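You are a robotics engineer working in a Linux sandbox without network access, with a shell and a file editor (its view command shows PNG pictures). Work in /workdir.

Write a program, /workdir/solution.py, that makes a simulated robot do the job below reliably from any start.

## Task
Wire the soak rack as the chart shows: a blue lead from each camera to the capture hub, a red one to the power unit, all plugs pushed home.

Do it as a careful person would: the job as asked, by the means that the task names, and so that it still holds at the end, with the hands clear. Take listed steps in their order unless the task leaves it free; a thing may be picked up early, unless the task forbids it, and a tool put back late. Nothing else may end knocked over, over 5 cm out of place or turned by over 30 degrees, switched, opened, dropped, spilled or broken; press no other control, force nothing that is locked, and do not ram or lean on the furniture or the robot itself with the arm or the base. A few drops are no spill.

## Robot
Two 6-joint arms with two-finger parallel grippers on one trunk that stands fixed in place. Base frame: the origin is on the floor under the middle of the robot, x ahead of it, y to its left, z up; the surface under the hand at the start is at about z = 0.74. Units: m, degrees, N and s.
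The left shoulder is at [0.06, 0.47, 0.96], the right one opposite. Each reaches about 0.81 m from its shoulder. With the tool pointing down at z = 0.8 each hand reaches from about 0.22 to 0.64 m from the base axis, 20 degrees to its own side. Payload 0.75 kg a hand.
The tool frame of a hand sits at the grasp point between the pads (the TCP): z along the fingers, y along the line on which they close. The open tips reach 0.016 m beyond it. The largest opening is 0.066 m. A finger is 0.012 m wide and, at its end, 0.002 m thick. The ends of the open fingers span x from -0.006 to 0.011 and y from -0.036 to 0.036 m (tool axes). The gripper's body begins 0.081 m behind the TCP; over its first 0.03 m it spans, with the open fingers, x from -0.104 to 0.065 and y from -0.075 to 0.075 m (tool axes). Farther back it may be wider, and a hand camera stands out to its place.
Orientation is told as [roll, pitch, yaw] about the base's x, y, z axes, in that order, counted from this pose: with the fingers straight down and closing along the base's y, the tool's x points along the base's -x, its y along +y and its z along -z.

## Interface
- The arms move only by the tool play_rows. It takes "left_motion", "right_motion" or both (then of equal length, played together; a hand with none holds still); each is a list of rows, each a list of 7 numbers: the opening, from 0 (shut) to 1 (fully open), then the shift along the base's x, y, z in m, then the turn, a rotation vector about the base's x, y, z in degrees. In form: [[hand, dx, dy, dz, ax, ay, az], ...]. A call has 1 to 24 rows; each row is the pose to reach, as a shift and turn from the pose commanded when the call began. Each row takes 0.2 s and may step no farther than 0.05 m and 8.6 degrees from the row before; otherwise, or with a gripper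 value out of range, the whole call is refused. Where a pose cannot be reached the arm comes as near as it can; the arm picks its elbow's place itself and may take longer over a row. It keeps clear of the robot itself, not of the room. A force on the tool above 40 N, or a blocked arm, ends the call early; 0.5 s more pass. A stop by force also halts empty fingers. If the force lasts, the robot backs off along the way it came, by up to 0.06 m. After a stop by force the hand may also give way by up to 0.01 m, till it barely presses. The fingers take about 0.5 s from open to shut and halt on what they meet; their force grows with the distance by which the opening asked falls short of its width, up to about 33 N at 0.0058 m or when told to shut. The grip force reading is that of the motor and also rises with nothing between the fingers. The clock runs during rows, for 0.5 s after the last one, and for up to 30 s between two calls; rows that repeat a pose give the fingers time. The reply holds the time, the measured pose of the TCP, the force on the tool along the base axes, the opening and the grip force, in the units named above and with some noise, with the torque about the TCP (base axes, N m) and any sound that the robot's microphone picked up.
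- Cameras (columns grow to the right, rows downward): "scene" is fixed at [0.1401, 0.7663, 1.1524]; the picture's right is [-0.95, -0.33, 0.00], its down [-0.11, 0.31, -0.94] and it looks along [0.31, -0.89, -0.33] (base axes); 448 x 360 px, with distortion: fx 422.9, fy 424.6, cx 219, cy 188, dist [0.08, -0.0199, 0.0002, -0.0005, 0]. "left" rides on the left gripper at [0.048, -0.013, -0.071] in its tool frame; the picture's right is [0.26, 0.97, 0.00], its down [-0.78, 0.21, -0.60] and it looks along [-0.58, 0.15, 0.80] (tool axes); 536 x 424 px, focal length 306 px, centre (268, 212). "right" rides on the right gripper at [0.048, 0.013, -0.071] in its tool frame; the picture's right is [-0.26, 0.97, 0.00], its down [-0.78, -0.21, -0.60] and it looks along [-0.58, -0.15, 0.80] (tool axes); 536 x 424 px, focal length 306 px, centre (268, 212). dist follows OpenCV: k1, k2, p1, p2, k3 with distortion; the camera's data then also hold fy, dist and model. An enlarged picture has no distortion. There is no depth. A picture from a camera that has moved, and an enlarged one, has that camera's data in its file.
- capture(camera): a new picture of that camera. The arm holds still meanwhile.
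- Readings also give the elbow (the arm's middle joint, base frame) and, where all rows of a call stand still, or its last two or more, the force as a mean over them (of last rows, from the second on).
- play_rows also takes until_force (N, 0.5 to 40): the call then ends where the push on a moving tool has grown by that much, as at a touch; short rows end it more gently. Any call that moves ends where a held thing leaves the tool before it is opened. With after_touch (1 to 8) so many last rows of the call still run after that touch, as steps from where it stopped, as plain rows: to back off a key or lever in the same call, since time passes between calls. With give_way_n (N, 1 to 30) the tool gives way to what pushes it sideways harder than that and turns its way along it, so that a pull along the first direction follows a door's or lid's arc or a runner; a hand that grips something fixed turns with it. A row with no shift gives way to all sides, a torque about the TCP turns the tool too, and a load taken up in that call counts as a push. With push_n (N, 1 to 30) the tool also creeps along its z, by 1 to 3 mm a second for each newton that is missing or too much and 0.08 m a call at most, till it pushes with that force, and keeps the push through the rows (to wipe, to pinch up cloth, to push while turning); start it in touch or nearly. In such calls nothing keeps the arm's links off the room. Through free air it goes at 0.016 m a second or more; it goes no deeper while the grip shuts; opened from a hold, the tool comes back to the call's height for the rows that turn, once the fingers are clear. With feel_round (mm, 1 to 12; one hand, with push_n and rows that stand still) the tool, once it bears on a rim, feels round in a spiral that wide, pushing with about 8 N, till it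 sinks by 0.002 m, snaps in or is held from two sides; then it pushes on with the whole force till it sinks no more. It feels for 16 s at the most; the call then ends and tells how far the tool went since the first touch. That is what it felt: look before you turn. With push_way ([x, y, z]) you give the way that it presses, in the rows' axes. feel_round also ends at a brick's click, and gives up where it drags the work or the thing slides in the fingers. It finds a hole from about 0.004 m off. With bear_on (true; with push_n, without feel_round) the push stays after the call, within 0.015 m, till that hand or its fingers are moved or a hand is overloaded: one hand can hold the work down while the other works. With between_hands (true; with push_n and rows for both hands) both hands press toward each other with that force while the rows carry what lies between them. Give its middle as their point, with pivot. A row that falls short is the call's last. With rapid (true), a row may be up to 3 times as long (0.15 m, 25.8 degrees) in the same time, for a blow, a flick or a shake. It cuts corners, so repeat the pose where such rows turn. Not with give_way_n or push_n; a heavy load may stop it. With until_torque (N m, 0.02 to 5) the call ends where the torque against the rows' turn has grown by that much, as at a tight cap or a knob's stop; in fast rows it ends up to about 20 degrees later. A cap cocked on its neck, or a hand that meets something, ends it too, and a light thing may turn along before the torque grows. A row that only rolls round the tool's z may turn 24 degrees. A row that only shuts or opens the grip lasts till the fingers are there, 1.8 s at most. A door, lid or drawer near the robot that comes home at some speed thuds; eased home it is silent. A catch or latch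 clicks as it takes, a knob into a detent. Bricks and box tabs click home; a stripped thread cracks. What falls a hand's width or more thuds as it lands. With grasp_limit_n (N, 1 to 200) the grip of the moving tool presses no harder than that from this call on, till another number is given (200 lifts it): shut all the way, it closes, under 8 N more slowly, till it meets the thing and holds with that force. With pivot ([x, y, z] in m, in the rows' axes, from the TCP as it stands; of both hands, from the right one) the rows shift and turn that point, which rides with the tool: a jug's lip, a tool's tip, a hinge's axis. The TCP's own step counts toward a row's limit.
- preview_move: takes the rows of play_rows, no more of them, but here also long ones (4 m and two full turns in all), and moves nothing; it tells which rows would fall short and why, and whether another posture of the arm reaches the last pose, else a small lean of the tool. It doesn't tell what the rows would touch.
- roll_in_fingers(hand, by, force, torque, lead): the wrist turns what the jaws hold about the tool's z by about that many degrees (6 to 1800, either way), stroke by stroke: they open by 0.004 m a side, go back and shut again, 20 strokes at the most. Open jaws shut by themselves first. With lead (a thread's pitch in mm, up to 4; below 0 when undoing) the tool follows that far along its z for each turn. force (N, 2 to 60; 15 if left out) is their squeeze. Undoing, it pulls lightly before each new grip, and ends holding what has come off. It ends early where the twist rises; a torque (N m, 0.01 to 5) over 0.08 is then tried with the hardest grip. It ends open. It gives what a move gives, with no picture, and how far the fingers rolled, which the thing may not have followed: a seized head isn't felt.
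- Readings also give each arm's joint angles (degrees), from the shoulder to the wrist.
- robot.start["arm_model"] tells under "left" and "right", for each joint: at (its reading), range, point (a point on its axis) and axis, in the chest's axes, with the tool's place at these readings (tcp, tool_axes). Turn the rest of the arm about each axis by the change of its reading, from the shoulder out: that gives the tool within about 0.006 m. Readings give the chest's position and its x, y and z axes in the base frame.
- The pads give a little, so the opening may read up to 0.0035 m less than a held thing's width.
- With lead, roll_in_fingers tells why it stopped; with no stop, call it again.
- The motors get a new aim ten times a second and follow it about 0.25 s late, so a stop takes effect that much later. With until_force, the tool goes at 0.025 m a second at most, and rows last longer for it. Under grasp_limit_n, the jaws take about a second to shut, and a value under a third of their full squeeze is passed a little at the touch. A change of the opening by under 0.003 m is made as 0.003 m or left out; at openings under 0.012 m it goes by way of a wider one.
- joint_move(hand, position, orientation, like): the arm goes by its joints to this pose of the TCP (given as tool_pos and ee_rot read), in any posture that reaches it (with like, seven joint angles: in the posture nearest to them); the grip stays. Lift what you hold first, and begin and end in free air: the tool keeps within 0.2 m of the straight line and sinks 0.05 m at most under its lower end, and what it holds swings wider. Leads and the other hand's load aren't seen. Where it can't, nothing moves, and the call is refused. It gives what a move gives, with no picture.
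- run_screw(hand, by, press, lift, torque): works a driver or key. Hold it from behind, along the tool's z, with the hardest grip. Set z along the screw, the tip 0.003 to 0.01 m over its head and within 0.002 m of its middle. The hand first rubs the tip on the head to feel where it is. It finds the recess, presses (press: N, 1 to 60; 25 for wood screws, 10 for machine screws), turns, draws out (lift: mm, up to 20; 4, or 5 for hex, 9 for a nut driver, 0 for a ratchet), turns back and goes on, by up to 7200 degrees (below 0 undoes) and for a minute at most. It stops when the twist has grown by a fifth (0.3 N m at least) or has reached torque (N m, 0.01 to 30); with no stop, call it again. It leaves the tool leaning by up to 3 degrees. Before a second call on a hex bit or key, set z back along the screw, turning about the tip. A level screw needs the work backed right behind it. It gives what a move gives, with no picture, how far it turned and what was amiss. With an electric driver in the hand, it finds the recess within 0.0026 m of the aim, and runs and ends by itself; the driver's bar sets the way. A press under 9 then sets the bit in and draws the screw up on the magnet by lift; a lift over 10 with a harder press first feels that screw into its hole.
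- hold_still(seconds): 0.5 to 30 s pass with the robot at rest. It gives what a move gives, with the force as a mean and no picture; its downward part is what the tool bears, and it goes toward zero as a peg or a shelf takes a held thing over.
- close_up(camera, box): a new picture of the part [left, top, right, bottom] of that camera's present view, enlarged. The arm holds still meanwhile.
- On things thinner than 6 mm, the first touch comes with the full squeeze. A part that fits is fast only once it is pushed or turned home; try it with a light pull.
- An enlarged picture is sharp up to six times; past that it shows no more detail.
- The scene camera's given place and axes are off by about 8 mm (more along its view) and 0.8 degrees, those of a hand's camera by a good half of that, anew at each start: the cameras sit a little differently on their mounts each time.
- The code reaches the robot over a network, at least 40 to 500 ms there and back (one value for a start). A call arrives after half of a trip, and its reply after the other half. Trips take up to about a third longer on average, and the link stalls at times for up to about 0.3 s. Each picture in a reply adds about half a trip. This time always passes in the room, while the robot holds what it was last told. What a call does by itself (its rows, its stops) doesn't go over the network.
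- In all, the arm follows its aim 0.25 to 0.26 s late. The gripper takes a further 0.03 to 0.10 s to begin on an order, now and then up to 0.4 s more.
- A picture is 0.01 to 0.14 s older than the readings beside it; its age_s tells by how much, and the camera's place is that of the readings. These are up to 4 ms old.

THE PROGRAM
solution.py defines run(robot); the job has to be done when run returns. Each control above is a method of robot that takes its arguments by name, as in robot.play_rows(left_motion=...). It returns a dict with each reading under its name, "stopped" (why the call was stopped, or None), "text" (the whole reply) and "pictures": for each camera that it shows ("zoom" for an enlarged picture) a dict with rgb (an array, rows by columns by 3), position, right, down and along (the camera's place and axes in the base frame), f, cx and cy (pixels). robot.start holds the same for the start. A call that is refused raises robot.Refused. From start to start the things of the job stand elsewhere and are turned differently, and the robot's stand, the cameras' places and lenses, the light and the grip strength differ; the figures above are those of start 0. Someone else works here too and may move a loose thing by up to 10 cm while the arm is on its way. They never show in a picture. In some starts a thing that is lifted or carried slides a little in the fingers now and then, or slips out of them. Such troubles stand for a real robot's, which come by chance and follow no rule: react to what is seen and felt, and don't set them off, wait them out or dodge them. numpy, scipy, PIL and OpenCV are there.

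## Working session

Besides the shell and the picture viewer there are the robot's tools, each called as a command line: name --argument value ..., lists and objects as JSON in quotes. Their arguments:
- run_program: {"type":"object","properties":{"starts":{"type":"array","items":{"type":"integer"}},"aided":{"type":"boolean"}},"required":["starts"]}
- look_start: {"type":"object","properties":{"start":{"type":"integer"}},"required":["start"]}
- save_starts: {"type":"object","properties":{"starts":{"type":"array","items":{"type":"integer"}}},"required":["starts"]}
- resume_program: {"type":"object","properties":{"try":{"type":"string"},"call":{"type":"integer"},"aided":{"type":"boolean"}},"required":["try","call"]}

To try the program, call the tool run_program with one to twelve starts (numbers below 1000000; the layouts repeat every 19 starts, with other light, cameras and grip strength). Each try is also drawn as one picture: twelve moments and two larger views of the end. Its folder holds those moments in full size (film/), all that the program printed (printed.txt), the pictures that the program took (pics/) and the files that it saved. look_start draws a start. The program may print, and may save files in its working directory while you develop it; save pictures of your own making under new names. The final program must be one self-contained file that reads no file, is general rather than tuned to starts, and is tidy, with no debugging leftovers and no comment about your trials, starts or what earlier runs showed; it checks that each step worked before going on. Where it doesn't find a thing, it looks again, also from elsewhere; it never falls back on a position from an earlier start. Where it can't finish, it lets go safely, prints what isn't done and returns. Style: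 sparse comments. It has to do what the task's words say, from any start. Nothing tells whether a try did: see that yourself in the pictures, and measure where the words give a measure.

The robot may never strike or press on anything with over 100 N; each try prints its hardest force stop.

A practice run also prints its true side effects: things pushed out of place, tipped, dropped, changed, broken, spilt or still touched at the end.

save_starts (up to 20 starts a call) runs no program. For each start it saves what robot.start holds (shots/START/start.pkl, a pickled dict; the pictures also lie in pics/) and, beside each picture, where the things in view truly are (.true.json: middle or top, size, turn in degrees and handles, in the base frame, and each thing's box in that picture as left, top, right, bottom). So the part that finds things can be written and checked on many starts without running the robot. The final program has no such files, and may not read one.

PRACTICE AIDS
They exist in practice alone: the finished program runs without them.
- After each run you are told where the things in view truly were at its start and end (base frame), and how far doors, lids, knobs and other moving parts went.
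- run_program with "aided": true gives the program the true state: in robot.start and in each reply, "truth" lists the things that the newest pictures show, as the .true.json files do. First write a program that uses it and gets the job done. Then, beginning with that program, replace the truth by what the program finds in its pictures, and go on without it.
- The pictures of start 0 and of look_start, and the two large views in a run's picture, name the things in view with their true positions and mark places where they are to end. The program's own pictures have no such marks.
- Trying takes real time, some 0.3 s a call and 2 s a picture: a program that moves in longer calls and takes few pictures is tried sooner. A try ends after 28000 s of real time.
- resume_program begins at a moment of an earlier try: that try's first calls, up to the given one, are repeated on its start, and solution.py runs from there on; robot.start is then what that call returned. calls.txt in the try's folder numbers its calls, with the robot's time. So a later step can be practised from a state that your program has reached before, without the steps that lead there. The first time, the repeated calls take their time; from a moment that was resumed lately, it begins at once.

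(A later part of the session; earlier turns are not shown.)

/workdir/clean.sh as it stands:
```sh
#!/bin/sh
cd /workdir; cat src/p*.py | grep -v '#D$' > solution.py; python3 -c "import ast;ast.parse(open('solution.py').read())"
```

```bash
cd /workdir; cat src/p4_plugs.py
```

```text
# Plugs. A plug's frame sits where the metal leaves the body, with x along the metal.

SIZES = {"blue": (0.016, 0.010, 0.0018), "red": (0.012, 0.012, 0.001)}  # width, height, edge
BODY = 0.028
NECK = 0.010
METAL = 0.010


def plug_parts(colour, width, height, edge):
    """Points on the convex parts of a plug: body, strain relief, start of the cable, metal."""
    a = np.radians(np.arange(0, 360, 10))
    quarter = np.radians(np.arange(0, 91, 15))

    def ring(x, radius):
        return np.c_[np.full(len(a), x), radius * np.cos(a), radius * np.sin(a)]

    rims = [(x, edge * np.cos(b)) for b in quarter
            for x in (edge * (np.sin(b) - 1), edge * (1 - np.sin(b)) - BODY)]
    if colour == "red":
        body = np.vstack([ring(x, width / 2 - edge + r) for x, r in rims])
        metal = np.vstack([ring(0, 0.0028), ring(METAL, 0.0028)])
    else:
        out = np.sign(ring(0, 1) + 1e-9) * [0, width / 2 - edge, height / 2 - edge]
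        body = np.vstack([ring(x, r) + out for x, r in rims])
        metal = np.array(list(itertools.product((0, METAL), (-0.006, 0.006), (-0.0023, 0.0023))))
    end = -BODY - NECK
    return (body, np.vstack([ring(-BODY, 0.0039), ring(end, 0.0025)]),
            np.vstack([ring(end, 0.0026), ring(end - 0.02, 0.004)]), metal)


PARTS = {colour: plug_parts(colour, *size) for colour, size in SIZES.items()}


def outline(view, colour, T, against_metal=True):
    """Points along a plug's outline in a view, with their outward directions in the picture."""
    hulls = []
    from_behind = apply(inverse(T), view.T[:3, 3])[0] < 0
    for part in PARTS[colour][:3 if against_metal and from_behind else 4]:
        points = apply(T, part)
        px = view.project(points).astype(np.float32)
        order = cv2.convexHull(px, returnPoints=False).ravel()
        hulls.append((points[order], px[order]))
    spacing = view.f * 0.0008 / max(0.03, view.local(T[:3, 3])[2])
    found = []
    for k, (points, px) in enumerate(hulls[:2]):
        sides = np.roll(px, -1, 0) - px
        ends = np.r_[0, np.cumsum(norm(sides, axis=1))]
        at = np.arange(0, ends[-1], max(spacing, 1.5))
        i = np.searchsorted(ends, at, "right") - 1
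        share = ((at - ends[i]) / np.diff(ends)[i])[:, None]
        keep = np.ones(len(at), bool)
        for _, other in hulls[:k] + hulls[k + 1:]:
            keep &= [cv2.pointPolygonTest(other, p.tolist(), True) < -spacing * 0.7
                     for p in px[i] + share * sides[i]]
        normals = sides[i] @ [[0, -1], [1, 0]] / np.diff(ends)[i, None]
        found.append(np.c_[points[i] + share * (np.roll(points, -1, 0) - points)[i], normals][keep])
    found = np.vstack(found)
    return found[:, :3], found[:, 3:]


def find_edges(view, colour, px, normals, reach, any_ground):
    """Distance from each point to the nearest edge of something of the plug's colour."""
    steps = np.arange(-reach - 3, reach + 3.1, 0.5)
    rgb = sample(view.smooth, px[:, None] + steps[:, None] * normals[:, None])
    tints, steps = tint(rgb, colour), steps[6:-6]
    inside, outside = tints[:, :-12], tints[:, 12:]
    strength = tints[:, 4:-8] - tints[:, 8:-4]
    if any_ground:
        light = np.log(rgb.sum(2) + 20)
        strength = np.maximum(strength, 0) + 0.25 * np.abs(light[:, 4:-8] - light[:, 8:-4])
        usable = (inside > 0.07) & (outside < inside) & (strength > 0.035)
    else:
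        usable = (inside > 0.12) & (outside < 0.08) & (strength > 0.08)
    rows = np.arange(len(px))
    best = np.argmax(usable * strength / (1 + (steps / reach) ** 2), axis=1)
    change = rgb[:, 4:-8] - rgb[:, 8:-4]
    slope = np.einsum("nsc,nc->ns", change, change[rows, best])
    slope *= np.abs(steps - steps[best, None]) <= 2.5
    slope = np.clip(slope - 0.5 * slope.max(1, keepdims=True), 0, None)
    return slope @ steps / (slope.sum(1) + 1e-9), usable[rows, best]


def fit_plug(view, colour, T, doubt, search, free, any_ground=False):
    """Fits a plug's pose to its outline. Doubt is the expected error along and about its axes.

    Returns the pose and the share of the outline in plain view that was found.
    """
    centre = pose(None, [-BODY / 2, 0, 0])
    T = expected = T @ centre
    axes = np.kron(np.eye(2), T[:3, :3])
    prior = axes @ np.diag(np.asarray(doubt, float) ** -2) @ axes.T
    for reach in np.geomspace(search, 0.0007, 9):
        scale = view.f / max(0.03, view.local(T[:3, 3])[2])
        points, normals = outline(view, colour, T @ inverse(centre), any_ground)
        px = view.project(points)
        seen = ((px > 3) & (px < view.size - 4)).all(1)
        seen &= sample(free, (px + 2 * normals)[None])[0] > 0.5
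        if seen.sum() < 0.25 * len(seen):
            return expected @ inverse(centre), 0.0
        points, normals, px = points[seen], normals[seen], px[seen]
        error, usable = find_edges(view, colour, px, normals, max(2, round(reach * scale)), any_ground)
        soft = max(0.7, reach * scale / 6)
        weight = usable / (1 + (error / soft) ** 2) / (4 * soft ** 2)
        slope = np.einsum("ni,nia->na", normals, view.slopes(points))
        J = np.c_[slope, np.cross(points - T[:3, 3], slope)]
        T = moved(T, np.linalg.solve((J.T * weight) @ J + prior,
                                     (J.T * weight) @ error + prior @ twist(expected, T)))
    hits = usable & (np.abs(error) < max(1.0, 0.0002 * scale))
    return T @ inverse(centre), hits.sum() / max(len(hits), 0.6 * len(seen))


def best_fit(view, colour, guesses, doubt, fingers, oddness=lambda T: 0):
    """The best fit in a close view from these first guesses; an odd pose has to fit better."""
    free, fits = unhidden(view, fingers), []
    for T in guesses:
        fits.append(fit_plug(view, colour, T, doubt, 0.003, free, True))
        if fits[-1][1] - oddness(fits[-1][0]) > 0.9:
            break
    return max(fits, key=lambda fit: fit[1] - oddness(fit[0]))


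def refit(view, colour, T):
    """The fit of a loose plug near this pose; it may lean on a cable or be rolled by its own."""
    def oddness(fit):
        return (colour == "blue") * abs(roll_of(fit)) / 500 + 8 * max(0, middle(fit)[2] - middle(T)[2] - 0.003)

    guesses = [varied(T, x=x) for x in (0, -0.004, 0.004)] + [varied(T, z=0.004)]
    if colour == "blue":
        guesses += [varied(T, z=0.002, roll=roll) for roll in (20, -20, 45, -45, 90)]
    return best_fit(view, colour, guesses, [0.004, 0.003, 0.002, 0.2, 0.1, 0.1], view.fingers, oddness)


def seek_leaning(view, colour, others):
    """The fit of a plug in any attitude, as when a cable holds it up, on a view's thickest spot."""
    rack = np.array(list(itertools.product(*BOXES[0].T)))
    free = unhidden(view, [*view.fingers, rack, *(plug.hull() for plug in others)])
    mask = (tint(view.smooth, colour) > 0.09) * free
    thick = cv2.distanceTransform(np.pad(mask, 1).astype(np.uint8), cv2.DIST_L2, 5)[1:-1, 1:-1]
    _, parts = cv2.connectedComponents((thick > 0.8 * thick.max()).astype(np.uint8))
    spot = np.argwhere(parts == parts.flat[np.argmax(thick)]).mean(0)[::-1]
    eye, ray = view.T[:3, 3], view.T[:3, :3] @ [*(spot - view.centre) / view.f, 1]
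    rolls, guesses = (0, 45, -45, 90) if colour == "blue" else (0,), []
    for pitch, roll, yaw in itertools.product((0, 25, -25, 45, 65), rolls, range(0, 360, 20)):
        centre = eye + ray * (0.008 + 0.0003 * abs(pitch) - eye[2]) / ray[2]
        guesses.append(pose(euler(roll, pitch, yaw), centre) @ pose(None, [BODY / 2, 0, 0]))
    if thick.max() < 0.0038 * view.f / view.local(centre)[2]:
        return guesses[0], 0.0
    return best_fit(view, colour, guesses, [0.005] * 3 + [0.2] * 3, view.fingers,
                    lambda T: 20 * max(0, abs(lowest(colour, T) - 0.003) - 0.005))


def lowest(colour, T):
    return apply(T, np.vstack([*PARTS[colour][:2], PARTS[colour][3]]))[:, 2].min()


def turned_round(T):
    return T @ pose(euler(0, 0, 180), [-BODY, 0, 0])


def varied(T, x=0, z=0, roll=0, pitch=0):
    """A plug's pose shifted and turned about its middle."""
    centre = pose(None, [-BODY / 2, 0, 0])
    return T @ centre @ pose(euler(roll, pitch, 0), [x, 0, z]) @ inverse(centre)


def lying(colour, x, y, yaw):
    """Pose of a plug that lies on the table with the middle of its body at x, y."""
    return pose(euler(0, 0, yaw), [x, y, SIZES[colour][1] / 2]) @ pose(None, [BODY / 2, 0, 0])


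def roll_of(T, near=0):
    """A plug is the same either way up; of its two rolls, the one nearest to this."""
    return near + (angles(T)[0] - near + 90) % 180 - 90


def middle(T):
    return apply(T, [-BODY / 2, 0, 0])


def plug_stencils(colour):
    x, y = np.mgrid[32:-33:-1, 32:-33:-1] * 0.001
    half = SIZES[colour][0] / 2
    stencils = []
    for a in np.radians(np.arange(0, 360, 10)):
        along, aside = x * np.cos(a) + y * np.sin(a), np.abs(y * np.cos(a) - x * np.sin(a))
        body = (np.abs(along) < BODY / 2) & (aside < half)
        neck = (along < -BODY / 2) & (along > -0.028) & (aside < 0.0025)
        nose = (along > 0.018) & (along < 0.026) & (aside < 0.004)
        flanks = (np.abs(along) < 0.021) & (np.abs(aside - half - 0.005) < 0.002)
        stencils.append(sum(weight * part / part.sum() for weight, part in
                            ((0.7, body), (0.3, neck), (-0.2, nose), (-0.6, flanks))))
    return np.array(stencils, np.float32)


PLUG_STENCILS = {colour: plug_stencils(colour) for colour in SIZES}
PLAN_CORNER, PLAN_SIZE = np.array([0.15, 0.58]), (1160, 550)


def plan_view(view, image, height=0.005):
    """The image as a plan of the table, at a millimetre a pixel with the rack at the top."""
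    return view.flatten(image, [*PLAN_CORNER, height], [0, -0.001, 0], [-0.001, 0, 0], PLAN_SIZE)


def unhidden(view, hulls):
    """Mask of the pixels that these convex things leave free."""
    free = np.ones(view.size[::-1], np.float32)
    for hull in hulls:
        if view.local(hull)[:, 2].max() > 0.02:
            cv2.fillConvexPoly(free, cv2.convexHull(view.project(hull).astype(np.int32)), 0)
    return free


def behind_boxes(view):
    """Outline in the plan of the part of the table that the boxes cover or hide."""
    eye = view.T[:3, 3]
    corners = np.array(list(itertools.product((-0.003, 0.15), (-0.323, 0.323), (0.005, BOX_TOP + 0.002))))
    cast = eye + (corners - eye) * (eye[2] - 0.005) / np.maximum(eye[2] - corners[:, 2:], 0.02)
    return cv2.convexHull(((PLAN_CORNER - cast[:, :2]) * 1000)[:, ::-1].astype(np.int32))


def find_plugs(view, colour, hulls=()):
    """Loose plugs in a view, each with the share of its outline that was found."""
    free = unhidden(view, [*view.fingers, *hulls])
    plan = plan_view(view, np.clip(tint(view.smooth, colour) / 0.16, 0, 1) * free)
    cv2.fillConvexPoly(plan, behind_boxes(view), 0)
    plan[:33] = plan[-33:] = plan[:, :33] = plan[:, -33:] = 0
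    depth = cv2.distanceTransform((plan > 0.5).astype(np.uint8), cv2.DIST_L2, 5)
    rows, columns = np.nonzero((depth[::2, ::2] > 4.4) & (depth[::2, ::2] < 16))
    if not len(rows):
        return []
    windows = np.lib.stride_tricks.sliding_window_view(plan, (65, 65))
    stencils = PLUG_STENCILS[colour].reshape(36, -1)
    scores = windows[2 * rows - 32, 2 * columns - 32].reshape(len(rows), -1) @ stencils.T
    places = PLAN_CORNER - 0.002 * np.c_[rows, columns]
    found = []
    for _ in range(14):
        k, turn = np.unravel_index(np.argmax(scores), scores.shape)
        if scores[k, turn] < 0.5:
            break
        guesses = [lying(colour, *places[k], 10 * turn + flip) for flip in (0, 180)
                   if scores[k, (turn + flip // 10) % 36] > scores[k, turn] - 0.2]
        fits = [fit_plug(view, colour, T, [0.006, 0.004, 0.001, 0.05, 0.05, 0.2], 0.005, free) for T in guesses]
        if colour == "blue" and max(share for _, share in fits) < 0.8:  # it may stand on its edge
            for guess, roll in itertools.product(guesses, (90, 45, -45)):
                T, share = fit_plug(view, colour, varied(guess, z=0.003, roll=roll),
                                    [0.006, 0.004, 0.001, 0.2, 0.05, 0.2], 0.005, free)
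                if share > 0.85 and middle(T)[0] < -BODY / 2:
                    fits.append((lying(colour, *middle(T)[:2], heading(T)), share - 0.2))
        found.append(max(fits, key=lambda fit: fit[1]))
        scores[norm(places - places[k], axis=1) < 0.011] = 0
    return distinct(found)


def distinct(found):
    """The best of the finds at each place."""
    kept = []
    for T, share in sorted(found, key=lambda find: -find[1]):
        gaps = [np.abs(apply(inverse(other), middle(T)) + [BODY / 2, 0, 0]) for other, _ in kept]
        if share > 0.5 and not any(x < 0.024 and y < 0.008 for x, y, _ in gaps):
            kept.append((T, share))
    return kept


# Cables

def coloured(view):
    return np.maximum(tint(view.smooth, "blue"), tint(view.smooth, "red")) > 0.09


def follow_cable(view, T):
    """Points, a millimetre apart, along the start of a loose plug's cable."""
    scale = view.f / max(0.1, view.local(T[:3, 3])[2])
    core = cv2.GaussianBlur(coloured(view).astype(np.float32), (0, 0), 0.0012 * scale)
    paths = apply(T, [[[-BODY - NECK, y / 2000, 0]] for y in range(-4, 5)]) * [1, 1, 0] + [0, 0, 0.004]
    yaws, costs = np.full(len(paths), np.radians(heading(T))), np.zeros(len(paths))
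    turns = np.radians(np.arange(-24, 25, 2))
    for _ in range(11):
        paths, yaws = np.repeat(paths, len(turns), 0), np.add.outer(yaws, turns).ravel()
        ways = np.c_[np.cos(yaws), np.sin(yaws), 0 * yaws]
        pieces = paths[:, -1:] - 0.001 * np.arange(1, 11)[:, None] * ways[:, None]
        px = view.project(pieces)
        misfit = np.where(((px > 0) & (px < view.size)).all(2), np.abs(sample(core, px) - 0.88), 0.1)
        costs = np.add.outer(costs, 4 * turns ** 2).ravel() + misfit.mean(1)
        order = np.argsort(costs)
        _, firsts = np.unique(np.round(np.c_[pieces[:, -1] * 2000, yaws * 30])[order], axis=0, return_index=True)
        best = order[np.sort(firsts)[:150]]
        paths, yaws, costs = np.hstack([paths, pieces])[best], yaws[best], costs[best]
    px = view.project(paths[0])
    on_cable = ((px > 0) & (px < view.size)).all(1) & (sample(core, px[None])[0] > 0.5)
    return paths[0, :np.argmin([*on_cable, False])]


def unevenness(view, colour, points):
    """How much the shading changes along a piece of cable, as it does where another lies on it."""
    way = points[-1] - points[0]
    asides = np.outer(np.linspace(-0.0012, 0.0012, 5), np.cross(way / norm(way), [0, 0, 1]))
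    lines = cv2.resize(points, (3, 4 * len(points))) + asides[:, None]
    light = np.log(sample(view.smooth, view.project(lines))[..., 2 if colour == "blue" else 0] + 10)
    return np.abs(np.diff(cv2.GaussianBlur(light, (0, 0), 1.5, sigmaY=0.1))).sum()


def lies_on(view, upper, lower):
    """Whether the cable of one loose plug lies on that of another where they first cross."""
    paths = [follow_cable(view, plug.T) for plug in (upper, lower)]
    gaps = norm(paths[0][:, None] - paths[1], axis=2)
    if min(gaps.shape) < 10 or gaps.min() > 0.0015:
        return False
    crossing = np.unravel_index(np.argmin(gaps + 2e-5 * np.arange(len(paths[1]))), gaps.shape)
    reach = min((gaps.min(0) < 0.003).sum() // 2 + 2, 12)
    above, below = (unevenness(view, plug.colour, path[max(0, k - reach):k + reach + 1])
                    for plug, path, k in zip((upper, lower), paths, crossing))
    log('  crossing', upper.name, crossing, round(below / above, 2))  #D
    return below > 1.8 * above


# The chart

def read_chart(view):
    """The columns of the chart that a view shows whole, each as a score and its entries."""
    down = -0.001 * euler(0, 30, 0)[:, 2]
    flat = view.flatten(view.rgb, [0.19, 0.35, 0.15] - 170 * down, [0, -0.001, 0], down, (700, 280))
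    ink = 255 - flat.min(2).astype(np.float32)
    paper = cv2.dilate(cv2.blur(flat, (3, 3)), np.ones((25, 25))).astype(np.float32)
    balanced = 200 * (flat + np.float32(20)) / (paper + 20)
    columns = {}
    for column, names in (("camera", CAMERAS), ("blue", "1234"), ("red", "1234")):
        best = 0.8
        for scale in (0.92, 0.98, 1.04, 1.1):
            scores = {}
            for name in names:
                stencil = cv2.resize(STENCILS[name][3:-3], None, fx=scale, fy=scale)
                h, w = stencil.shape
                padded = np.pad(ink, ((h // 2, h), (w // 2, w)), "edge")
                score = cv2.matchTemplate(padded, cv2.GaussianBlur(stencil, (0, 0), 1),
                                          cv2.TM_CCOEFF_NORMED)[:280, :700]
                if column != "camera":
                    score *= cv2.blur(tint(balanced, column), (21, 29)) > 0.02
                scores[name] = cv2.dilate(score, np.ones((9, 11)))
            pitch = round(44 * scale)
            for order in itertools.permutations(names):
                score = np.min([scores[name][k * pitch:280 - (3 - k) * pitch]
                                for k, name in enumerate(order)], 0).max()
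                if score > best:
                    best, columns[column] = score, (score, order)
    return columns
```

```bash
cd /workdir; cat src/p6_plan.py
```

```text
# Planning

GRIP_AT, NECK_AT = -0.0145, -0.037
PITCHES = (-22, -18, -26, -15, -30, -34, -38, -42)
ON_EDGE = 45
SPAN = 0.33
ROW_X = -0.184  # where plugs wait, behind the bows of the finished cables
LANES = np.arange(-0.40, 0.401, 0.01)
LANE_STEP = 9


class Plug:
    def __init__(self, colour, T):
        self.colour, self.T = colour, T
        self.mate = self.socket = None
        self.name = f"{colour} plug"
        self.seated = False
        self.fumbles = self.misses = self.presses = 0
        self.cleared = []  # the plugs whose cables have been taken off its own

    @property
    def in_socket(self):
        return self.T[2, 3] > 0.025 and self.T[0, 3] > -METAL

    @property
    def roll(self):
        return roll_of(self.T) if self.colour == "blue" else 0

    def hull(self):
        return apply(self.T, np.vstack(PARTS[self.colour][:2])[::7] * [1, 1.3, 1.4])


def shifted(T, x=0.0, y=0.0, z=0.0):
    return moved(T, np.array([x, y, z]))


def upright(T, roll=0):
    """A plug's pose with another roll."""
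    return pose(euler(roll, *angles(T)[1:]), T[:3, 3])


def grasp_pose(T, pitch, along=GRIP_AT, turn=0, roll=0):
    """Takes a plug by its sides, with the fingertips level with its underside, or well below its neck."""
    R = euler(roll, 0, heading(T)) @ tool([0, 0, 0], pitch, turn)[:3, :3]
    tip = apply(T, [along, 0, 0])
    tilt = abs(np.sin(np.radians(roll)))
    depth, floor = (0.0052, 0.0008 + 0.014 * tilt) if along > -BODY else (0.015, 0.005 * tilt)
    tip = tip + upright(T, roll)[:3, 2] * max(-depth, floor - tip[2])
    tip[2] += 0.0053 * abs(np.sin(np.radians(pitch)))
    return pose(R, tip - R @ FINGERTIP)


class Hold(NamedTuple):
    """A way to take a plug: which arm, how the hand stands to it, and by its body or its neck."""
    arm: Arm
    pitch: float
    turn: float = 0
    lean: float = 0
    by_neck: bool = False

    def roll(self, T):
        """How far the hand follows a rolled plug; the closing fingers do the rest."""
        roll = roll_of(T)
        return 0 if self.by_neck else np.clip(roll - np.clip(roll, -10, 10), -30, 30)

    def pose(self, T, along=None):
        along = along or (NECK_AT if self.by_neck else GRIP_AT)
        return grasp_pose(T, self.pitch, along, self.turn, self.lean + self.roll(T))

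    def held(self, plug):
        """The plug's pose in the hand once the fingers have closed."""
        keeps_roll = self.by_neck and plug.colour == "blue"
        roll = roll_of(plug.T, self.lean) if keeps_roll else self.roll(plug.T)
        return inverse(self.pose(plug.T)) @ upright(plug.T, roll)

    def ease(self, T):
        return self.arm.ease(self.pose(T), 0.006 if self.by_neck else 0.028)

    def lays(self, plug, T):
        """Whether the arm, holding a plug so, can lay it at T."""
        return resting_pose(self.arm, plug, self.held(plug), T, (), 4) is not None

    def fouls(self, T, plugs):
        """Whether the fingers would touch another plug that is in its socket."""
        openings = (0.006, 0.012) if self.by_neck else (0.012, 0.028)
        points = apply(self.pose(T), np.vstack([hand_points(opening) for opening in openings]))
        gaps = [(points - plug.T[:3, 3]).T for plug in plugs if plug.in_socket and plug.T is not T]
        return any(((x > -0.04) & (np.abs(y) < 0.01) & (z < 0.008)).any() for x, y, z in gaps)


def list_holds(arms, plug, plugs, by_neck, turn=0):
    """The ways to take a plug off the table, the plainest first."""
    if abs(wrap(heading(plug.T) + turn)) > 165 or abs(plug.roll) > ON_EDGE and not by_neck:
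        return []
    leans = sorted((0, 15, -15, 28, -28, 38, -38) if by_neck else (0,),
                   key=lambda lean: np.hypot(lean, (plug.roll - lean + 90) % 180 - 90))
    pitches = (0, 12) if by_neck and turn else sorted(
        (-20, -10, -30, 0, -40, 12, 24), key=lambda pitch: abs(pitch + 19 - angles(plug.T)[1] * (not turn)))
    holds = [Hold(arm, pitch, turn, lean, by_neck) for lean in leans for pitch in pitches for arm in arms]
    holds = [hold for hold in holds if hold.ease(plug.T) > 3 and not hold.fouls(plug.T, plugs)]
    return holds[plug.fumbles // 2:] + holds[:plug.fumbles // 2]


def best_seat(arm, plug, held):
    """Ease and tool pose with the plug home; a round plug may go in with the hand leaning."""
    seats = []
    for roll in (0, 12, 24) if plug.colour == "red" else (0,):
        seat = plug.socket @ pose(euler(-arm.sign * roll, 0, 0)) @ inverse(held)
        seats.append((min(arm.ease(seat), 14) - 0.05 * roll, seat))
    return max(seats, key=lambda seat: seat[0])


def plan_direct(arms, plug, T):
    """The hold that takes a plug from this pose to its socket, if any."""
    if abs(heading(T)) > 155 or abs(roll_of(T)) > ON_EDGE:
        return None
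    best, plan = 4, None
    for arm, pitch in itertools.product(arms, PITCHES):
        hold = Hold(arm, pitch + angles(T)[1])
        penalty = 0.15 * abs(pitch - PITCHES[0])
        if 14 - penalty > best and hold.ease(T) > best + penalty:
            held = inverse(hold.pose(T)) @ upright(T, hold.roll(T))
            ease = min(hold.ease(T), best_seat(arm, plug, held)[0])
            if ease - penalty > best:
                best, plan = ease - penalty, hold
    return plan


def free_places(arms, plug, clutter, yaws=(0, 25, -25), at_least=0.0):
    """Places to lay a plug, free and near ones first, from where it can go on even if it swings."""
    clear = cv2.distanceTransform((clutter < 0.5).astype(np.uint8), cv2.DIST_L2, 5) * 0.001
    here, places = middle(plug.T), []
    for x, y, yaw in itertools.product(np.arange(-0.125, -0.21, -0.015), np.arange(-0.36, 0.37, 0.015), yaws):
        T = lying(plug.colour, x, y, yaw)
        way = norm((middle(T) - here)[:2])
        if way < at_least or plug.mate.seated and norm(T[:3, 3] - plug.mate.T[:3, 3]) > SPAN:
            continue
        cells = (PLAN_CORNER - apply(T, [[-0.026, 0, 0], [-0.014, 0, 0], [0.004, 0, 0]])[:, :2]) * 1000
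        crowding = max(0, 0.022 - clear[tuple(cells.astype(int).T)].min())
        places.append((20 * crowding + way + 0.001 * abs(yaw), x, y, yaw))
    twisted = np.clip(plug.roll, -40, 40)
    for swing, roll in ((35, twisted), (15, twisted), (0, 0)):
        for _, x, y, yaw in sorted(places):
            sprung = np.clip(heading(plug.T), yaw - 1.5 * swing, yaw + 1.5 * swing)
            if all(plan_direct(arms, plug, upright(lying(plug.colour, x, y, landed), roll))
                   for landed in {sprung, yaw, yaw - swing, yaw + swing}):
                yield lying(plug.colour, x, y, yaw)


def grounded(plug, held, hand):
    """The tool's pose at the height where the held plug or a fingertip is just above the table."""
    return shifted(hand, z=max(0.001 - lowest(plug.colour, hand @ held), 0.005 - apply(hand, FINGERTIP)[2]))


def resting_pose(arm, plug, held, T, tilts=range(-50, 71, 10), margin=2):
    """The tool's pose that lays a held plug at T, as flat as the arm can; None if it cannot."""
    for tilt, roll in sorted(itertools.product((*tilts, angles(plug.T)[1]), (0, 10, -10, 20, -20)), key=norm):
        goal = grounded(plug, held, varied(T, roll=roll, pitch=tilt) @ inverse(held))
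        if arm.ease(goal) > margin:
            return goal
    return None


def plan_relay(arms, plug, plugs, clutter, neck_first):
    """The hold and the free place that bring a plug into better reach."""
    for by_neck, turn in itertools.product((neck_first, not neck_first), (0, 180)):
        holds = list_holds(arms, plug, plugs, by_neck, turn)
        yaws = np.sign(heading(plug.T)) * np.array([30, 70]) if turn else (0, 25, -25)
        for T in free_places(arms, plug, clutter, yaws, 0.03) if holds else ():
            for hold in holds:
                if hold.lays(plug, T):
                    return hold, T
    raise Failed("it lies out of reach")


def pair_up(plugs):
    """Untouched leads lie folded, with their two plugs side by side."""
    def cost(a, b):
        x, y, _ = apply(inverse(a.T), b.T[:3, 3])
        turn = wrap(heading(a.T) - heading(b.T))
        return np.log1p((x / 0.006) ** 2 + ((abs(y) - 0.048) / 0.004) ** 2 + (turn / 8) ** 2)

    def pairings(rest):
        if not rest:
            yield []
        for other in rest[1:]:
            for more in pairings([plug for plug in rest[1:] if plug is not other]):
                yield [(rest[0], other), *more]

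    leads = min(pairings(plugs), key=lambda leads: sum(cost(a, b) + cost(b, a) for a, b in leads))
    for a, b in leads:
        a.mate, b.mate = b, a
    return leads


def assign(leads, colour, ports):
    """Gives each lead the camera whose sockets lie nearest, left plug to left socket."""
    box = {"blue": "hub", "red": "power unit"}[colour]
    wires = [sorted([(bay_y(camera, colour), f"camera {camera}"),
                     (port_y(colour, ports[camera]), f"{box} port {ports[camera]}")]) for camera in CAMERAS]
    leads = [sorted(lead, key=lambda plug: plug.T[1, 3]) for lead in leads]
    costs = [[abs(lane_of(lead) - wire[0][0]) ** 3 + abs(lane_of(lead) - wire[1][0]) ** 3 for wire in wires]
             for lead in leads]
    for i, j in zip(*linear_sum_assignment(costs)):
        for plug, (y, name) in zip(leads[i], wires[j]):
            plug.socket, plug.name = pose(None, [0, y, SOCKET_Z]), f"{colour} plug for {name}"


def work_order(leads, middle_y):
    """The plugs lead by lead: inner leads first, but last those whose slack will loop far back."""
    def rank(lead):
        span = abs(lead[0].socket[1, 3] - lead[1].socket[1, 3])
        return span < 0.2, abs(lane_of(lead) - middle_y)

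    def upset(first):
        """A lead's first plug should neither cross over the second nor drag it."""
        y, goal, mate = first.T[1, 3], first.socket[1, 3], first.mate.T[1, 3]
        beyond = np.sign(y - mate) * (goal - mate)
        return 25 * max(0, 0.02 - beyond) + 10 * max(0, beyond - 0.25) + abs(goal - y)

    return [plug for lead in sorted(leads, key=rank) for plug in sorted(lead, key=upset)]


def lane_of(lead, along=0):
    return np.mean([apply(plug.T, [along, 0, 0])[1] for plug in lead])


def out_of_the_way(plug):
    """Whether a plug lies where no finished cable will come."""
    return plug.T[0, 3] < ROW_X + 0.03 or abs(plug.T[1, 3]) > 0.325


def squeeze(poses, others):
    """How far plugs at the other poses, with their cables, reach into these plugs' finger room."""
    def axis(T, end):
        return T[:2, 3] + np.arange(0, end, -0.01)[:, None] * T[:2, 0]

    return sum(max(0, 0.024 - norm(axis(T, -BODY)[:, None] - axis(other, -0.2), axis=2).min())
               for T in poses for other in others) / 0.024


def lane_poses(lead, y):
    side = np.sign(lead[0].T[1, 3] - lead[1].T[1, 3])
    return [lying(plug.colour, ROW_X, y + aside * side, 0) for plug, aside in zip(lead, (0.023, -0.023))]


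def share_lanes(costs):
    """The lane for each lead, a lane's width apart, at the least cost in all."""
    @functools.cache
    def fill(rest, first):
        if not rest or first >= len(LANES):
            return 1e6 * len(rest), ()
        options = [fill(rest, first + 1)]
        for k in rest:
            cost, lanes = fill(rest - {k}, first + LANE_STEP)
            options.append((cost + costs[k][first], ((k, first), *lanes)))
        return min(options)

    return fill(frozenset(range(len(costs))), 0)[1]


def plan_tidying(leads, done):
    """The next lead to draw back into a lane of its own, as its plugs and their new poses."""
    poses = [[plug.T for plug in lead] for lead in leads]
    blocks = np.array([[squeeze(b, a) * (a is not b) for b in poses] for a in poses])
    costs, stays = [], []
    for k, lead in enumerate(leads):
        hemmed = [T for j in np.flatnonzero(blocks[k] > 0.25) for T in poses[j]]
        move = 1 + ((LANES - lane_of(lead, -0.05)) / 0.05) ** 2
        move += [10 * squeeze(hemmed, lane_poses(lead, y)) for y in LANES]
        here = np.clip(lane_of(lead, min(0, ROW_X - poses[k][0][0, 3])), LANES[0], LANES[-1])
        stay = ((LANES - here) / 0.015) ** 2
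        settled = all(map(out_of_the_way, lead)) and not hemmed
        stays.append((stay < move) & (stay < 2) & settled | (done.count(lead) > 2 - settled))
        costs.append(np.where(stays[k], stay, move))
    moves = []
    for k, lane in share_lanes(costs):
        if not stays[k][lane]:
            goals = lane_poses(leads[k], LANES[lane])
            others = [T for other in poses if other is not poses[k] for T in other]
            trouble = 2 * blocks[:, k].sum() + squeeze(goals, others) + squeeze(others, goals)
            moves.append((round(trouble, 1), 2 * done.count(leads[k]) - LANES[lane], k, goals))
    if not moves:
        return None, []
    _, _, k, goals = min(moves)
    way = np.mean([T[1, 3] for T in goals]) - lane_of(leads[k], ROW_X - poses[k][0][0, 3])
    return leads[k], sorted(zip(leads[k], goals), key=lambda move: -way * move[1][1, 3])


def place_across(plug, other, plugs):
    """The freest place for a plug on the far side of another one."""
    side = -np.sign(apply(inverse(other.T), middle(plug.T))[1])
    rest = [third.T for third in plugs if third is not plug and not third.in_socket]
    y = apply(other.T, [-BODY, 0, 0])[1]
    places = [lying(plug.colour, ROW_X + ahead, y + side * aside, 0)
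              for ahead in (0, 0.02) for aside in (0.035, 0.029, 0.023)]
    return min(places, key=lambda T: round(squeeze([T], rest) + squeeze(rest, [T]), 1))


def plan_shift(arms, plug, T, neck_first=False):
    """The hold that takes a plug from where it lies to another pose on the table, if any."""
    for by_neck in (neck_first, not neck_first):
        for margin, hold in itertools.product((8, 3), list_holds(arms, plug, [], by_neck)):
            if min(hold.ease(plug.T), hold.ease(T)) > margin and hold.lays(plug, T):
                return hold
    return None


def clutter_map(views, plug):
    """Plan of the table that marks all but the bare mat and this plug; later views count most."""
    clutter = np.zeros(PLAN_SIZE[::-1], np.float32)
    for view in views:
        free = unhidden(view, view.fingers)
        marked = plan_view(view, free * coloured(view) * unhidden(view, [plug.hull()]))
        clutter = np.where(plan_view(view, free) > 0.9, marked, clutter)
    return clutter


def choose_grip(view, plug, by_neck):
    """Where along a plug and how wide the fingers come down clear of other leads, and how clear."""
    own = [apply(plug.T, part * [1.03, 1.1, 1.15] + [0.0005, 0, 0])
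           for part in PARTS[plug.colour][:3 if by_neck else 2]]
    foreign = coloured(view) * unhidden(view, own + view.fingers)
    R = euler(0, 0, heading(plug.T))
    origin = plug.T[:3, 3] + R @ [-0.06, -0.04, -0.001]
    flat = view.flatten(foreign, origin, R[:, 1] / 2000, R[:, 0] / 2000, (161, 161))
    clear = cv2.distanceTransform((flat < 0.5).astype(np.uint8), cv2.DIST_L2, 5) / 2000
    x, y = np.mgrid[:161, :161] / 2000 - np.array([0.06, 0.04])[:, None, None]
    if by_neck:
        best, half, places, gaps = NECK_AT, 0.003, NECK_AT - np.arange(9) / 1000, (0.005, 0.0035, 0.0025)
    else:
        best, half = GRIP_AT, SIZES[plug.colour][0] / 2
        places, gaps = -0.012 - np.arange(13) / 1000, (0.007, 0.005, 0.0035)
    options = []
    for along, gap in itertools.product(places, gaps):
        swept = (np.abs(x - along) < 0.0055) & (np.abs(y) > half + 0.001) & (np.abs(y) < half + gap + 0.0025)
        room = clear[swept].min() - 0.01 * (clear[swept] == 0).mean()
        options.append((min(room, 0.005) - 0.15 * abs(along - best) + 0.3 * gap,
                        along, 2 * (half + gap), room))
    return max(options)[1:]


def in_sight(view, plug):
    return sample(unhidden(view, view.fingers), view.project(plug.hull())[None]).mean() > 0.4


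def needs_neck(view, plug):
    """Whether a plug is so hemmed in that it had better be drawn out by its neck."""
    body, neck = (choose_grip(view, plug, by_neck)[2] for by_neck in (False, True))
    log('  room', round(body * 1e3, 1), round(neck * 1e3, 1), plug.fumbles)  #D
    return (body < min(-0.001, neck)) != plug.fumbles % 2
```

```bash
cd /workdir; cat src/p5_arm.py; cat dev/t82.py
```

```text
# Moving an arm

FULL_OPENING = 0.066
TRUNK_FRONT = 0.18
STIFFNESS = 1.3 * np.array([43, 265, 227, 78, 37, 10.4])
UNITS = np.array([1, 1, 1] + [180 / np.pi] * 3)
FINGERTIP = np.array([0.003, 0, 0.016])
FINGER = np.array([[x, y, z] for z, xs, ys in ((0.0168, (-0.0035, 0.0095), (0.0, 0.0035)),
                                               (-0.055, (-0.017, 0.021), (0.006, 0.033)))
                   for x in xs for y in ys])
PALM = np.array([[x, y, -0.081] for x in np.linspace(-0.104, 0.065, 7) for y in (-0.075, 0, 0.075)])
HEELS = np.array([[0.065, 0, -0.081], [0, 0.075, -0.081], [0, -0.075, -0.081]])


class Failed(Exception):
    """A step did not work."""


def tool(place, pitch=0, yaw=0, roll=0):
    """A tool pose; a pitch below zero leans the fingers forward."""
    return pose(euler(roll, 0, yaw) @ euler(0, pitch, 0) @ DOWN, place)


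def between(start, goal, shares):
    """Tool poses on the way to a goal; the hand turns by way of straight ahead, as the wrist must."""
    swing = np.radians([0, 0, heading(goal[:3, :3] @ DOWN) - heading(start[:3, :3] @ DOWN)])
    tilt = rotvec((rot(swing) @ start[:3, :3]).T @ goal[:3, :3])
    return [pose(rot(share * swing) @ start[:3, :3] @ rot(share * tilt),
                 start[:3, 3] + share * (goal - start)[:3, 3]) for share in shares]


@functools.cache
def hand_points(opening):
    """Points on the outside of the gripper, in the tool frame."""
    finger = np.vstack(np.linspace(FINGER[:4], FINGER[4:], 13)) + [0, opening / 2, 0]
    return np.vstack([PALM, finger * [1.2, 1, 1], finger * [1.2, -1, 1]])


class Arm:
    """Drives the soft joints to poses in the bench frame, allowing for sag and friction."""

    def __init__(self, robot, side):
        self.robot, self.side = robot, side
        self.sign = 1 if side == "left" else -1
        self.model = Model(robot.start, side)
        self.grip = 1.0
        self.keep_out = TRUNK_FRONT
        self.snapped = self.popped = False
        self.note(robot.start)
        self.rest, self.bias = self.q.copy(), np.zeros(6)
        self.guess_aim()

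    def guess_aim(self):
        """At the start and after a stop, the pose that the robot is told to hold is not known."""
        self.way, self.trim = np.zeros((2, 6))
        self.aim = self.q + self.lag(self.q, self.way) + self.bias
        self.adrift = True

    def anchor(self, aim):
        """Makes an aim the robot's commanded pose, which rows can only shift."""
        T = self.model.read(aim)[0]
        with contextlib.suppress(self.robot.Refused):
            self.note(self.robot.joint_move(hand=self.side, position=T[:3, 3].tolist(),
                                            orientation=angles(T[:3, :3] @ DOWN).tolist(),
                                            like=np.insert(np.degrees(aim), 2, 0).tolist()))
            self.aim, self.adrift = aim, False
            if self.reply["stopped"]:
                self.guess_aim()
            log('      anchor', self.side, np.degrees(self.q - self.aim), self.reply['stopped'])  #D

    def note(self, reply):
        self.reply = reply
        q = np.radians(self.reading("joint angles"))[JOINTS]
        self.q, _ = self.model.solve(read_pose(reply, self.side), q, self.model.read)
        heard = "".join(line for line in reply["text"].splitlines() if line.startswith("heard"))
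        self.snapped |= "snap" in heard or "click" in heard
        self.popped |= "pop" in heard

    def reading(self, name):
        return self.reply[f"{self.side}_{name}"]

    @property
    def T(self):
        return self.model.true(self.q)[0]

    def lag(self, q, way):
        """How far the joints trail their aims when they move that way."""
        shoulder, elbow, wrist = self.model.loads(*self.model.chain(q))
        friction = np.array([0.07, 0.1 * shoulder, 0.42, 0.18, 0.2, 0.22])
        return np.radians(way * friction + [0, -0.25 * shoulder, -0.4 * elbow, 0, 1.5 * wrist, 0])

    def ease(self, goal, opening=0.028):
        """Degrees by which a pose stays clear of joint limits, full stretch and a straight wrist."""
        if self.model.stretch(goal) > 0.605 or apply(goal, HEELS)[:, 2].min() < 0.024:
            return -90
        points = np.vstack([apply(goal, hand_points(opening)), self.model.wrist(goal)])
        if ((points[:, None] > BOXES[:, 0]) & (points[:, None] < BOXES[:, 1] + 0.004)).all(2).any():
            return -90
        camera_back = apply(goal, self.model.lens()[:3, 3]) - [0.03, 0, 0]
        if apply(inverse(self.model.base()), [*points, camera_back])[:, 0].min() < self.keep_out:
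            return -90
        q, error = self.model.solve(goal, self.rest, self.model.true)
        d = np.degrees(q)
        room = np.degrees(np.abs(self.model.limits - q[:, None])).min()
        return -90 if error > 1e-4 else min(room, (d[2] - 20) / 2, d[4] * np.cos(q[3]))

    def play(self, aims):
        """Sends aims for the joints as rows, with more put in wherever a row would be too long."""
        rows = [self.aim]
        for aim in aims:
            step = twist(self.model.read(aim)[0], self.model.read(rows[-1])[0])
            count = int(max(norm(step[:3]) / 0.045, norm(step[3:]) / 0.125)) + 1
            rows.extend(np.linspace(rows[-1], aim, count + 1)[1:])
        for k in range(1, len(rows), 24):
            first = self.model.read(self.aim)[0]
            motion = [[self.grip, *(twist(self.model.read(row)[0], first) * UNITS).tolist()]
                      for row in rows[k:k + 24]]
            self.note(self.robot.play_rows(**{f"{self.side}_motion": motion}))
            self.aim = rows[k:k + 24][-1]
            if 'heard' in self.reply['text']: log('      ', [l for l in self.reply['text'].splitlines() if l.startswith('heard')])  #D
            if self.reply["stopped"] or "out of reach" in self.reply["text"]:
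                log('      STOP', (self.reply['stopped'] or self.reply['text'][self.reply['text'].find('out of reach'):])[:170], fmt(self.T), self.reading('ft_force'))  #D
                self.guess_aim()
                if "robot's body" in self.reply["text"]:
                    self.keep_out = min(self.keep_out + 0.01, TRUNK_FRONT + 0.04)
                raise Failed(f"the {self.side} arm {self.reply['stopped'] or 'fell short'}")

    def route(self, goals, pace):
        """Joint angles for each row of a straight path through the goals, with a soft end."""
        path, times, last = [self.q], [0], self.T
        for goal in goals:
            whole = twist(goal, last)
            count = int(max(norm(whole[:3]) / 0.015, norm(whole[3:]) / 0.06)) + 1
            for T in between(last, goal, np.arange(1, count + 1) / count):
                q, error = self.model.solve(T, path[-1], self.model.true)
                if error > 0.015:
                    raise Failed(f"a pose is out of the {self.side} arm's reach")
                times.append(times[-1] + max(norm(whole[:3]) / count / pace, 1e-6,
                                             norm(whole[3:]) / count / 0.08,
                                             np.abs(q - path[-1]).max() / 0.1))
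                path.append(q)
            last = goal
        count = int(np.ceil(times[-1])) + (3 if times[-1] > 2 else 1)
        speeds = np.minimum(np.minimum(np.arange(1, count + 1) / 2, np.arange(count, 0, -1) / 4), 1)
        at = np.cumsum(speeds) / speeds.sum() * times[-1]
        return np.array([np.interp(at, times, joint) for joint in np.transpose(path)]).T

    def go(self, *goals, pace=0.03, steady=False):
        """Moves through the goals; steady keeps each joint leaning on its friction as it was."""
        path = self.route(goals, pace)
        far = np.abs(path[-1] - self.q).max() > 0.25
        aims, last = [], self.q
        for k, q in enumerate(path, 1):
            turning = (np.abs(q - last) > 8e-4) & (not steady)
            self.way = np.where(turning, np.sign(q - last), self.way)
            last = np.where(turning, q, last)
            aims.append(q + self.lag(q, self.way) + self.bias + self.trim * (1 - far * k / len(path)))
        self.play(aims + aims[-1:])
        if self.adrift:
            return self.anchor(self.aim)
        T, J = self.model.true(self.q)
        J = J * np.array([1, 1, 1, 0.2, 0.2, 0.2])[:, None]
        error = twist(goals[-1], T) * [1, 1, 1, 0.2, 0.2, 0.2]
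        miss = np.clip(np.linalg.solve(J.T @ J + 0.002 * np.eye(6), J.T @ error), -0.02, 0.02)
        if far:
            self.bias, self.trim = self.bias + 0.15 * miss, 0.3 * miss
        else:
            self.trim = np.clip(self.trim + 0.6 * miss, -0.03, 0.03)

    def settle(self, goal, within, tries=3):
        for _ in range(tries):
            error = twist(goal, self.T)
            if norm(error[:3]) < within and norm(error[3:]) < 20 * within:
                return
            self.go(goal, pace=0.005)

    def lean(self, direction):
        """Readies the joints' friction for a slow move that way."""
        speeds = np.linalg.lstsq(self.model.true(self.q)[1], [*direction, 0, 0, 0], rcond=None)[0]
        self.way = np.clip(speeds / 0.4, -1, 1)

    def press(self, goal, force, point):
        """Moves toward the goal with the aims set so far beyond it that they bear a force along x."""
        q, _ = self.model.solve(goal, self.q, self.model.true)
        T, J = self.model.true(q)
        push = np.array([force, 0, 0])
        load = J.T @ np.r_[push, np.cross(point - T[:3, 3], push)] / STIFFNESS
        aim = q + self.lag(q, self.way) + self.bias + self.trim + load
        count = int(np.abs(aim - self.aim).max() / 0.015) + 2
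        self.play([*np.linspace(self.aim, aim, count + 1)[1:], aim])

    def slacken(self):
        """Takes all load off the hand where it stands."""
        self.way = np.zeros(6)
        self.press(self.T, 0, self.T[:3, 3])

    def set_opening(self, width):
        self.grip = float(min(1, width / FULL_OPENING))
        self.play([self.aim] * 3)

    def look(self):
        picture = self.robot.capture(camera=self.side)["pictures"][self.side]
        self.view = self.model.view(picture, self.q)
        self.view.tool = self.view.T @ inverse(self.model.lens())
        finger = FINGER + [0, self.reading("opening") / 2, 0]
        self.view.fingers = [apply(self.view.tool, finger * [1, side, 1])
                             for side in (-self.sign, self.sign)]  # the nearer one first
        return self.view

    def zoom(self, point, factor=3):
        """An enlarged picture around a point; look() comes first."""
        half = self.view.size / 2 / factor
        centre = np.clip(self.view.project(point), half, self.view.size - half)
        box = [int(v) for v in (*(centre - half), *(centre + half))]
        view = View(self.robot.close_up(camera=self.side, box=box)["pictures"]["zoom"], self.view.T)
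        view.tool, view.fingers = self.view.tool, self.view.fingers
        return view


from lib import *
it=Items('057_start128115'); ims=[];labs=[]
tag,v,kw=it[122]; print(tag)
im=v.rgb.copy()
me=kw['plugs'][kw['me']][1]
for c,T in kw['plugs']:
    if norm(middle(T)-middle(me))<0.1 and T[2,3]<0.02:
        p=follow_cable(v,T); print(fmt(T),len(p))
        for x,y in v.project(p): cv2.circle(im,(int(x),int(y)),1,(255,255,0),-1)
        im=draw(v,c,T,im)
ims.append(im);labs.append('122')
for k in range(152,172):
    tag,v,kw=it[k]
    if tag not in('survey',): ims.append(v.rgb); labs.append(f'{k} {tag}')
sheet([np.ascontiguousarray(i[::-1,::-1]) for i in ims],4,'/workdir/v/b.png',0.9,labs)
```

```bash
cd /workdir; ./clean.sh; grep -nE "log\(|keep\(|dump\(|OUT|fmt\(|#D|traceback|pickle|open\(" solution.py; python3 -m pyflakes solution.py 2>/dev/null | head; wc solution.py; cp -r src src_058; cp solution.py solution_058.py; head -30 solution.py | cut -c1-160; python3 -c "
print([(s,s%19) for s in range(332,360)])"
```

```text
536:        light = np.log(rgb.sum(2) + 20)
765:    light = np.log(sample(view.smooth, view.project(lines))[..., 2 if colour == "blue" else 0] + 10)
 1901 10932 88659 solution.py
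"""Wires the soak rack as its chart shows.

All planning is done in the bench frame: origin on the table under the middle of the rack's
face, x into the rack, y to the left, z up. Each arm calibrates itself to that frame on the
labels printed on the boxes, and keeps doing so with every picture that it takes.
"""
import base64
import contextlib
import functools
import itertools
import zlib
from typing import NamedTuple

import cv2
import numpy as np
from scipy.optimize import linear_sum_assignment


# Geometry

def rot(vector):
    return cv2.Rodrigues(np.asarray(vector, float))[0]


def rotvec(matrix):
    return cv2.Rodrigues(np.ascontiguousarray(matrix[:3, :3]))[0].ravel()


def pose(turn=None, place=(0, 0, 0)):
    out = np.eye(4)
[(332, 9), (333, 10), (334, 11), (335, 12), (336, 13), (337, 14), (338, 15), (339, 16), (340, 17), (341, 18), (342, 0), (343, 1), (344, 2), (345, 3), (346, 4), (347, 5), (348, 6), (349, 7), (350, 8), (351, 9), (352, 10), (353, 11), (354, 12), (355, 13), (356, 14), (357, 15), (358, 16), (359, 17)]
```

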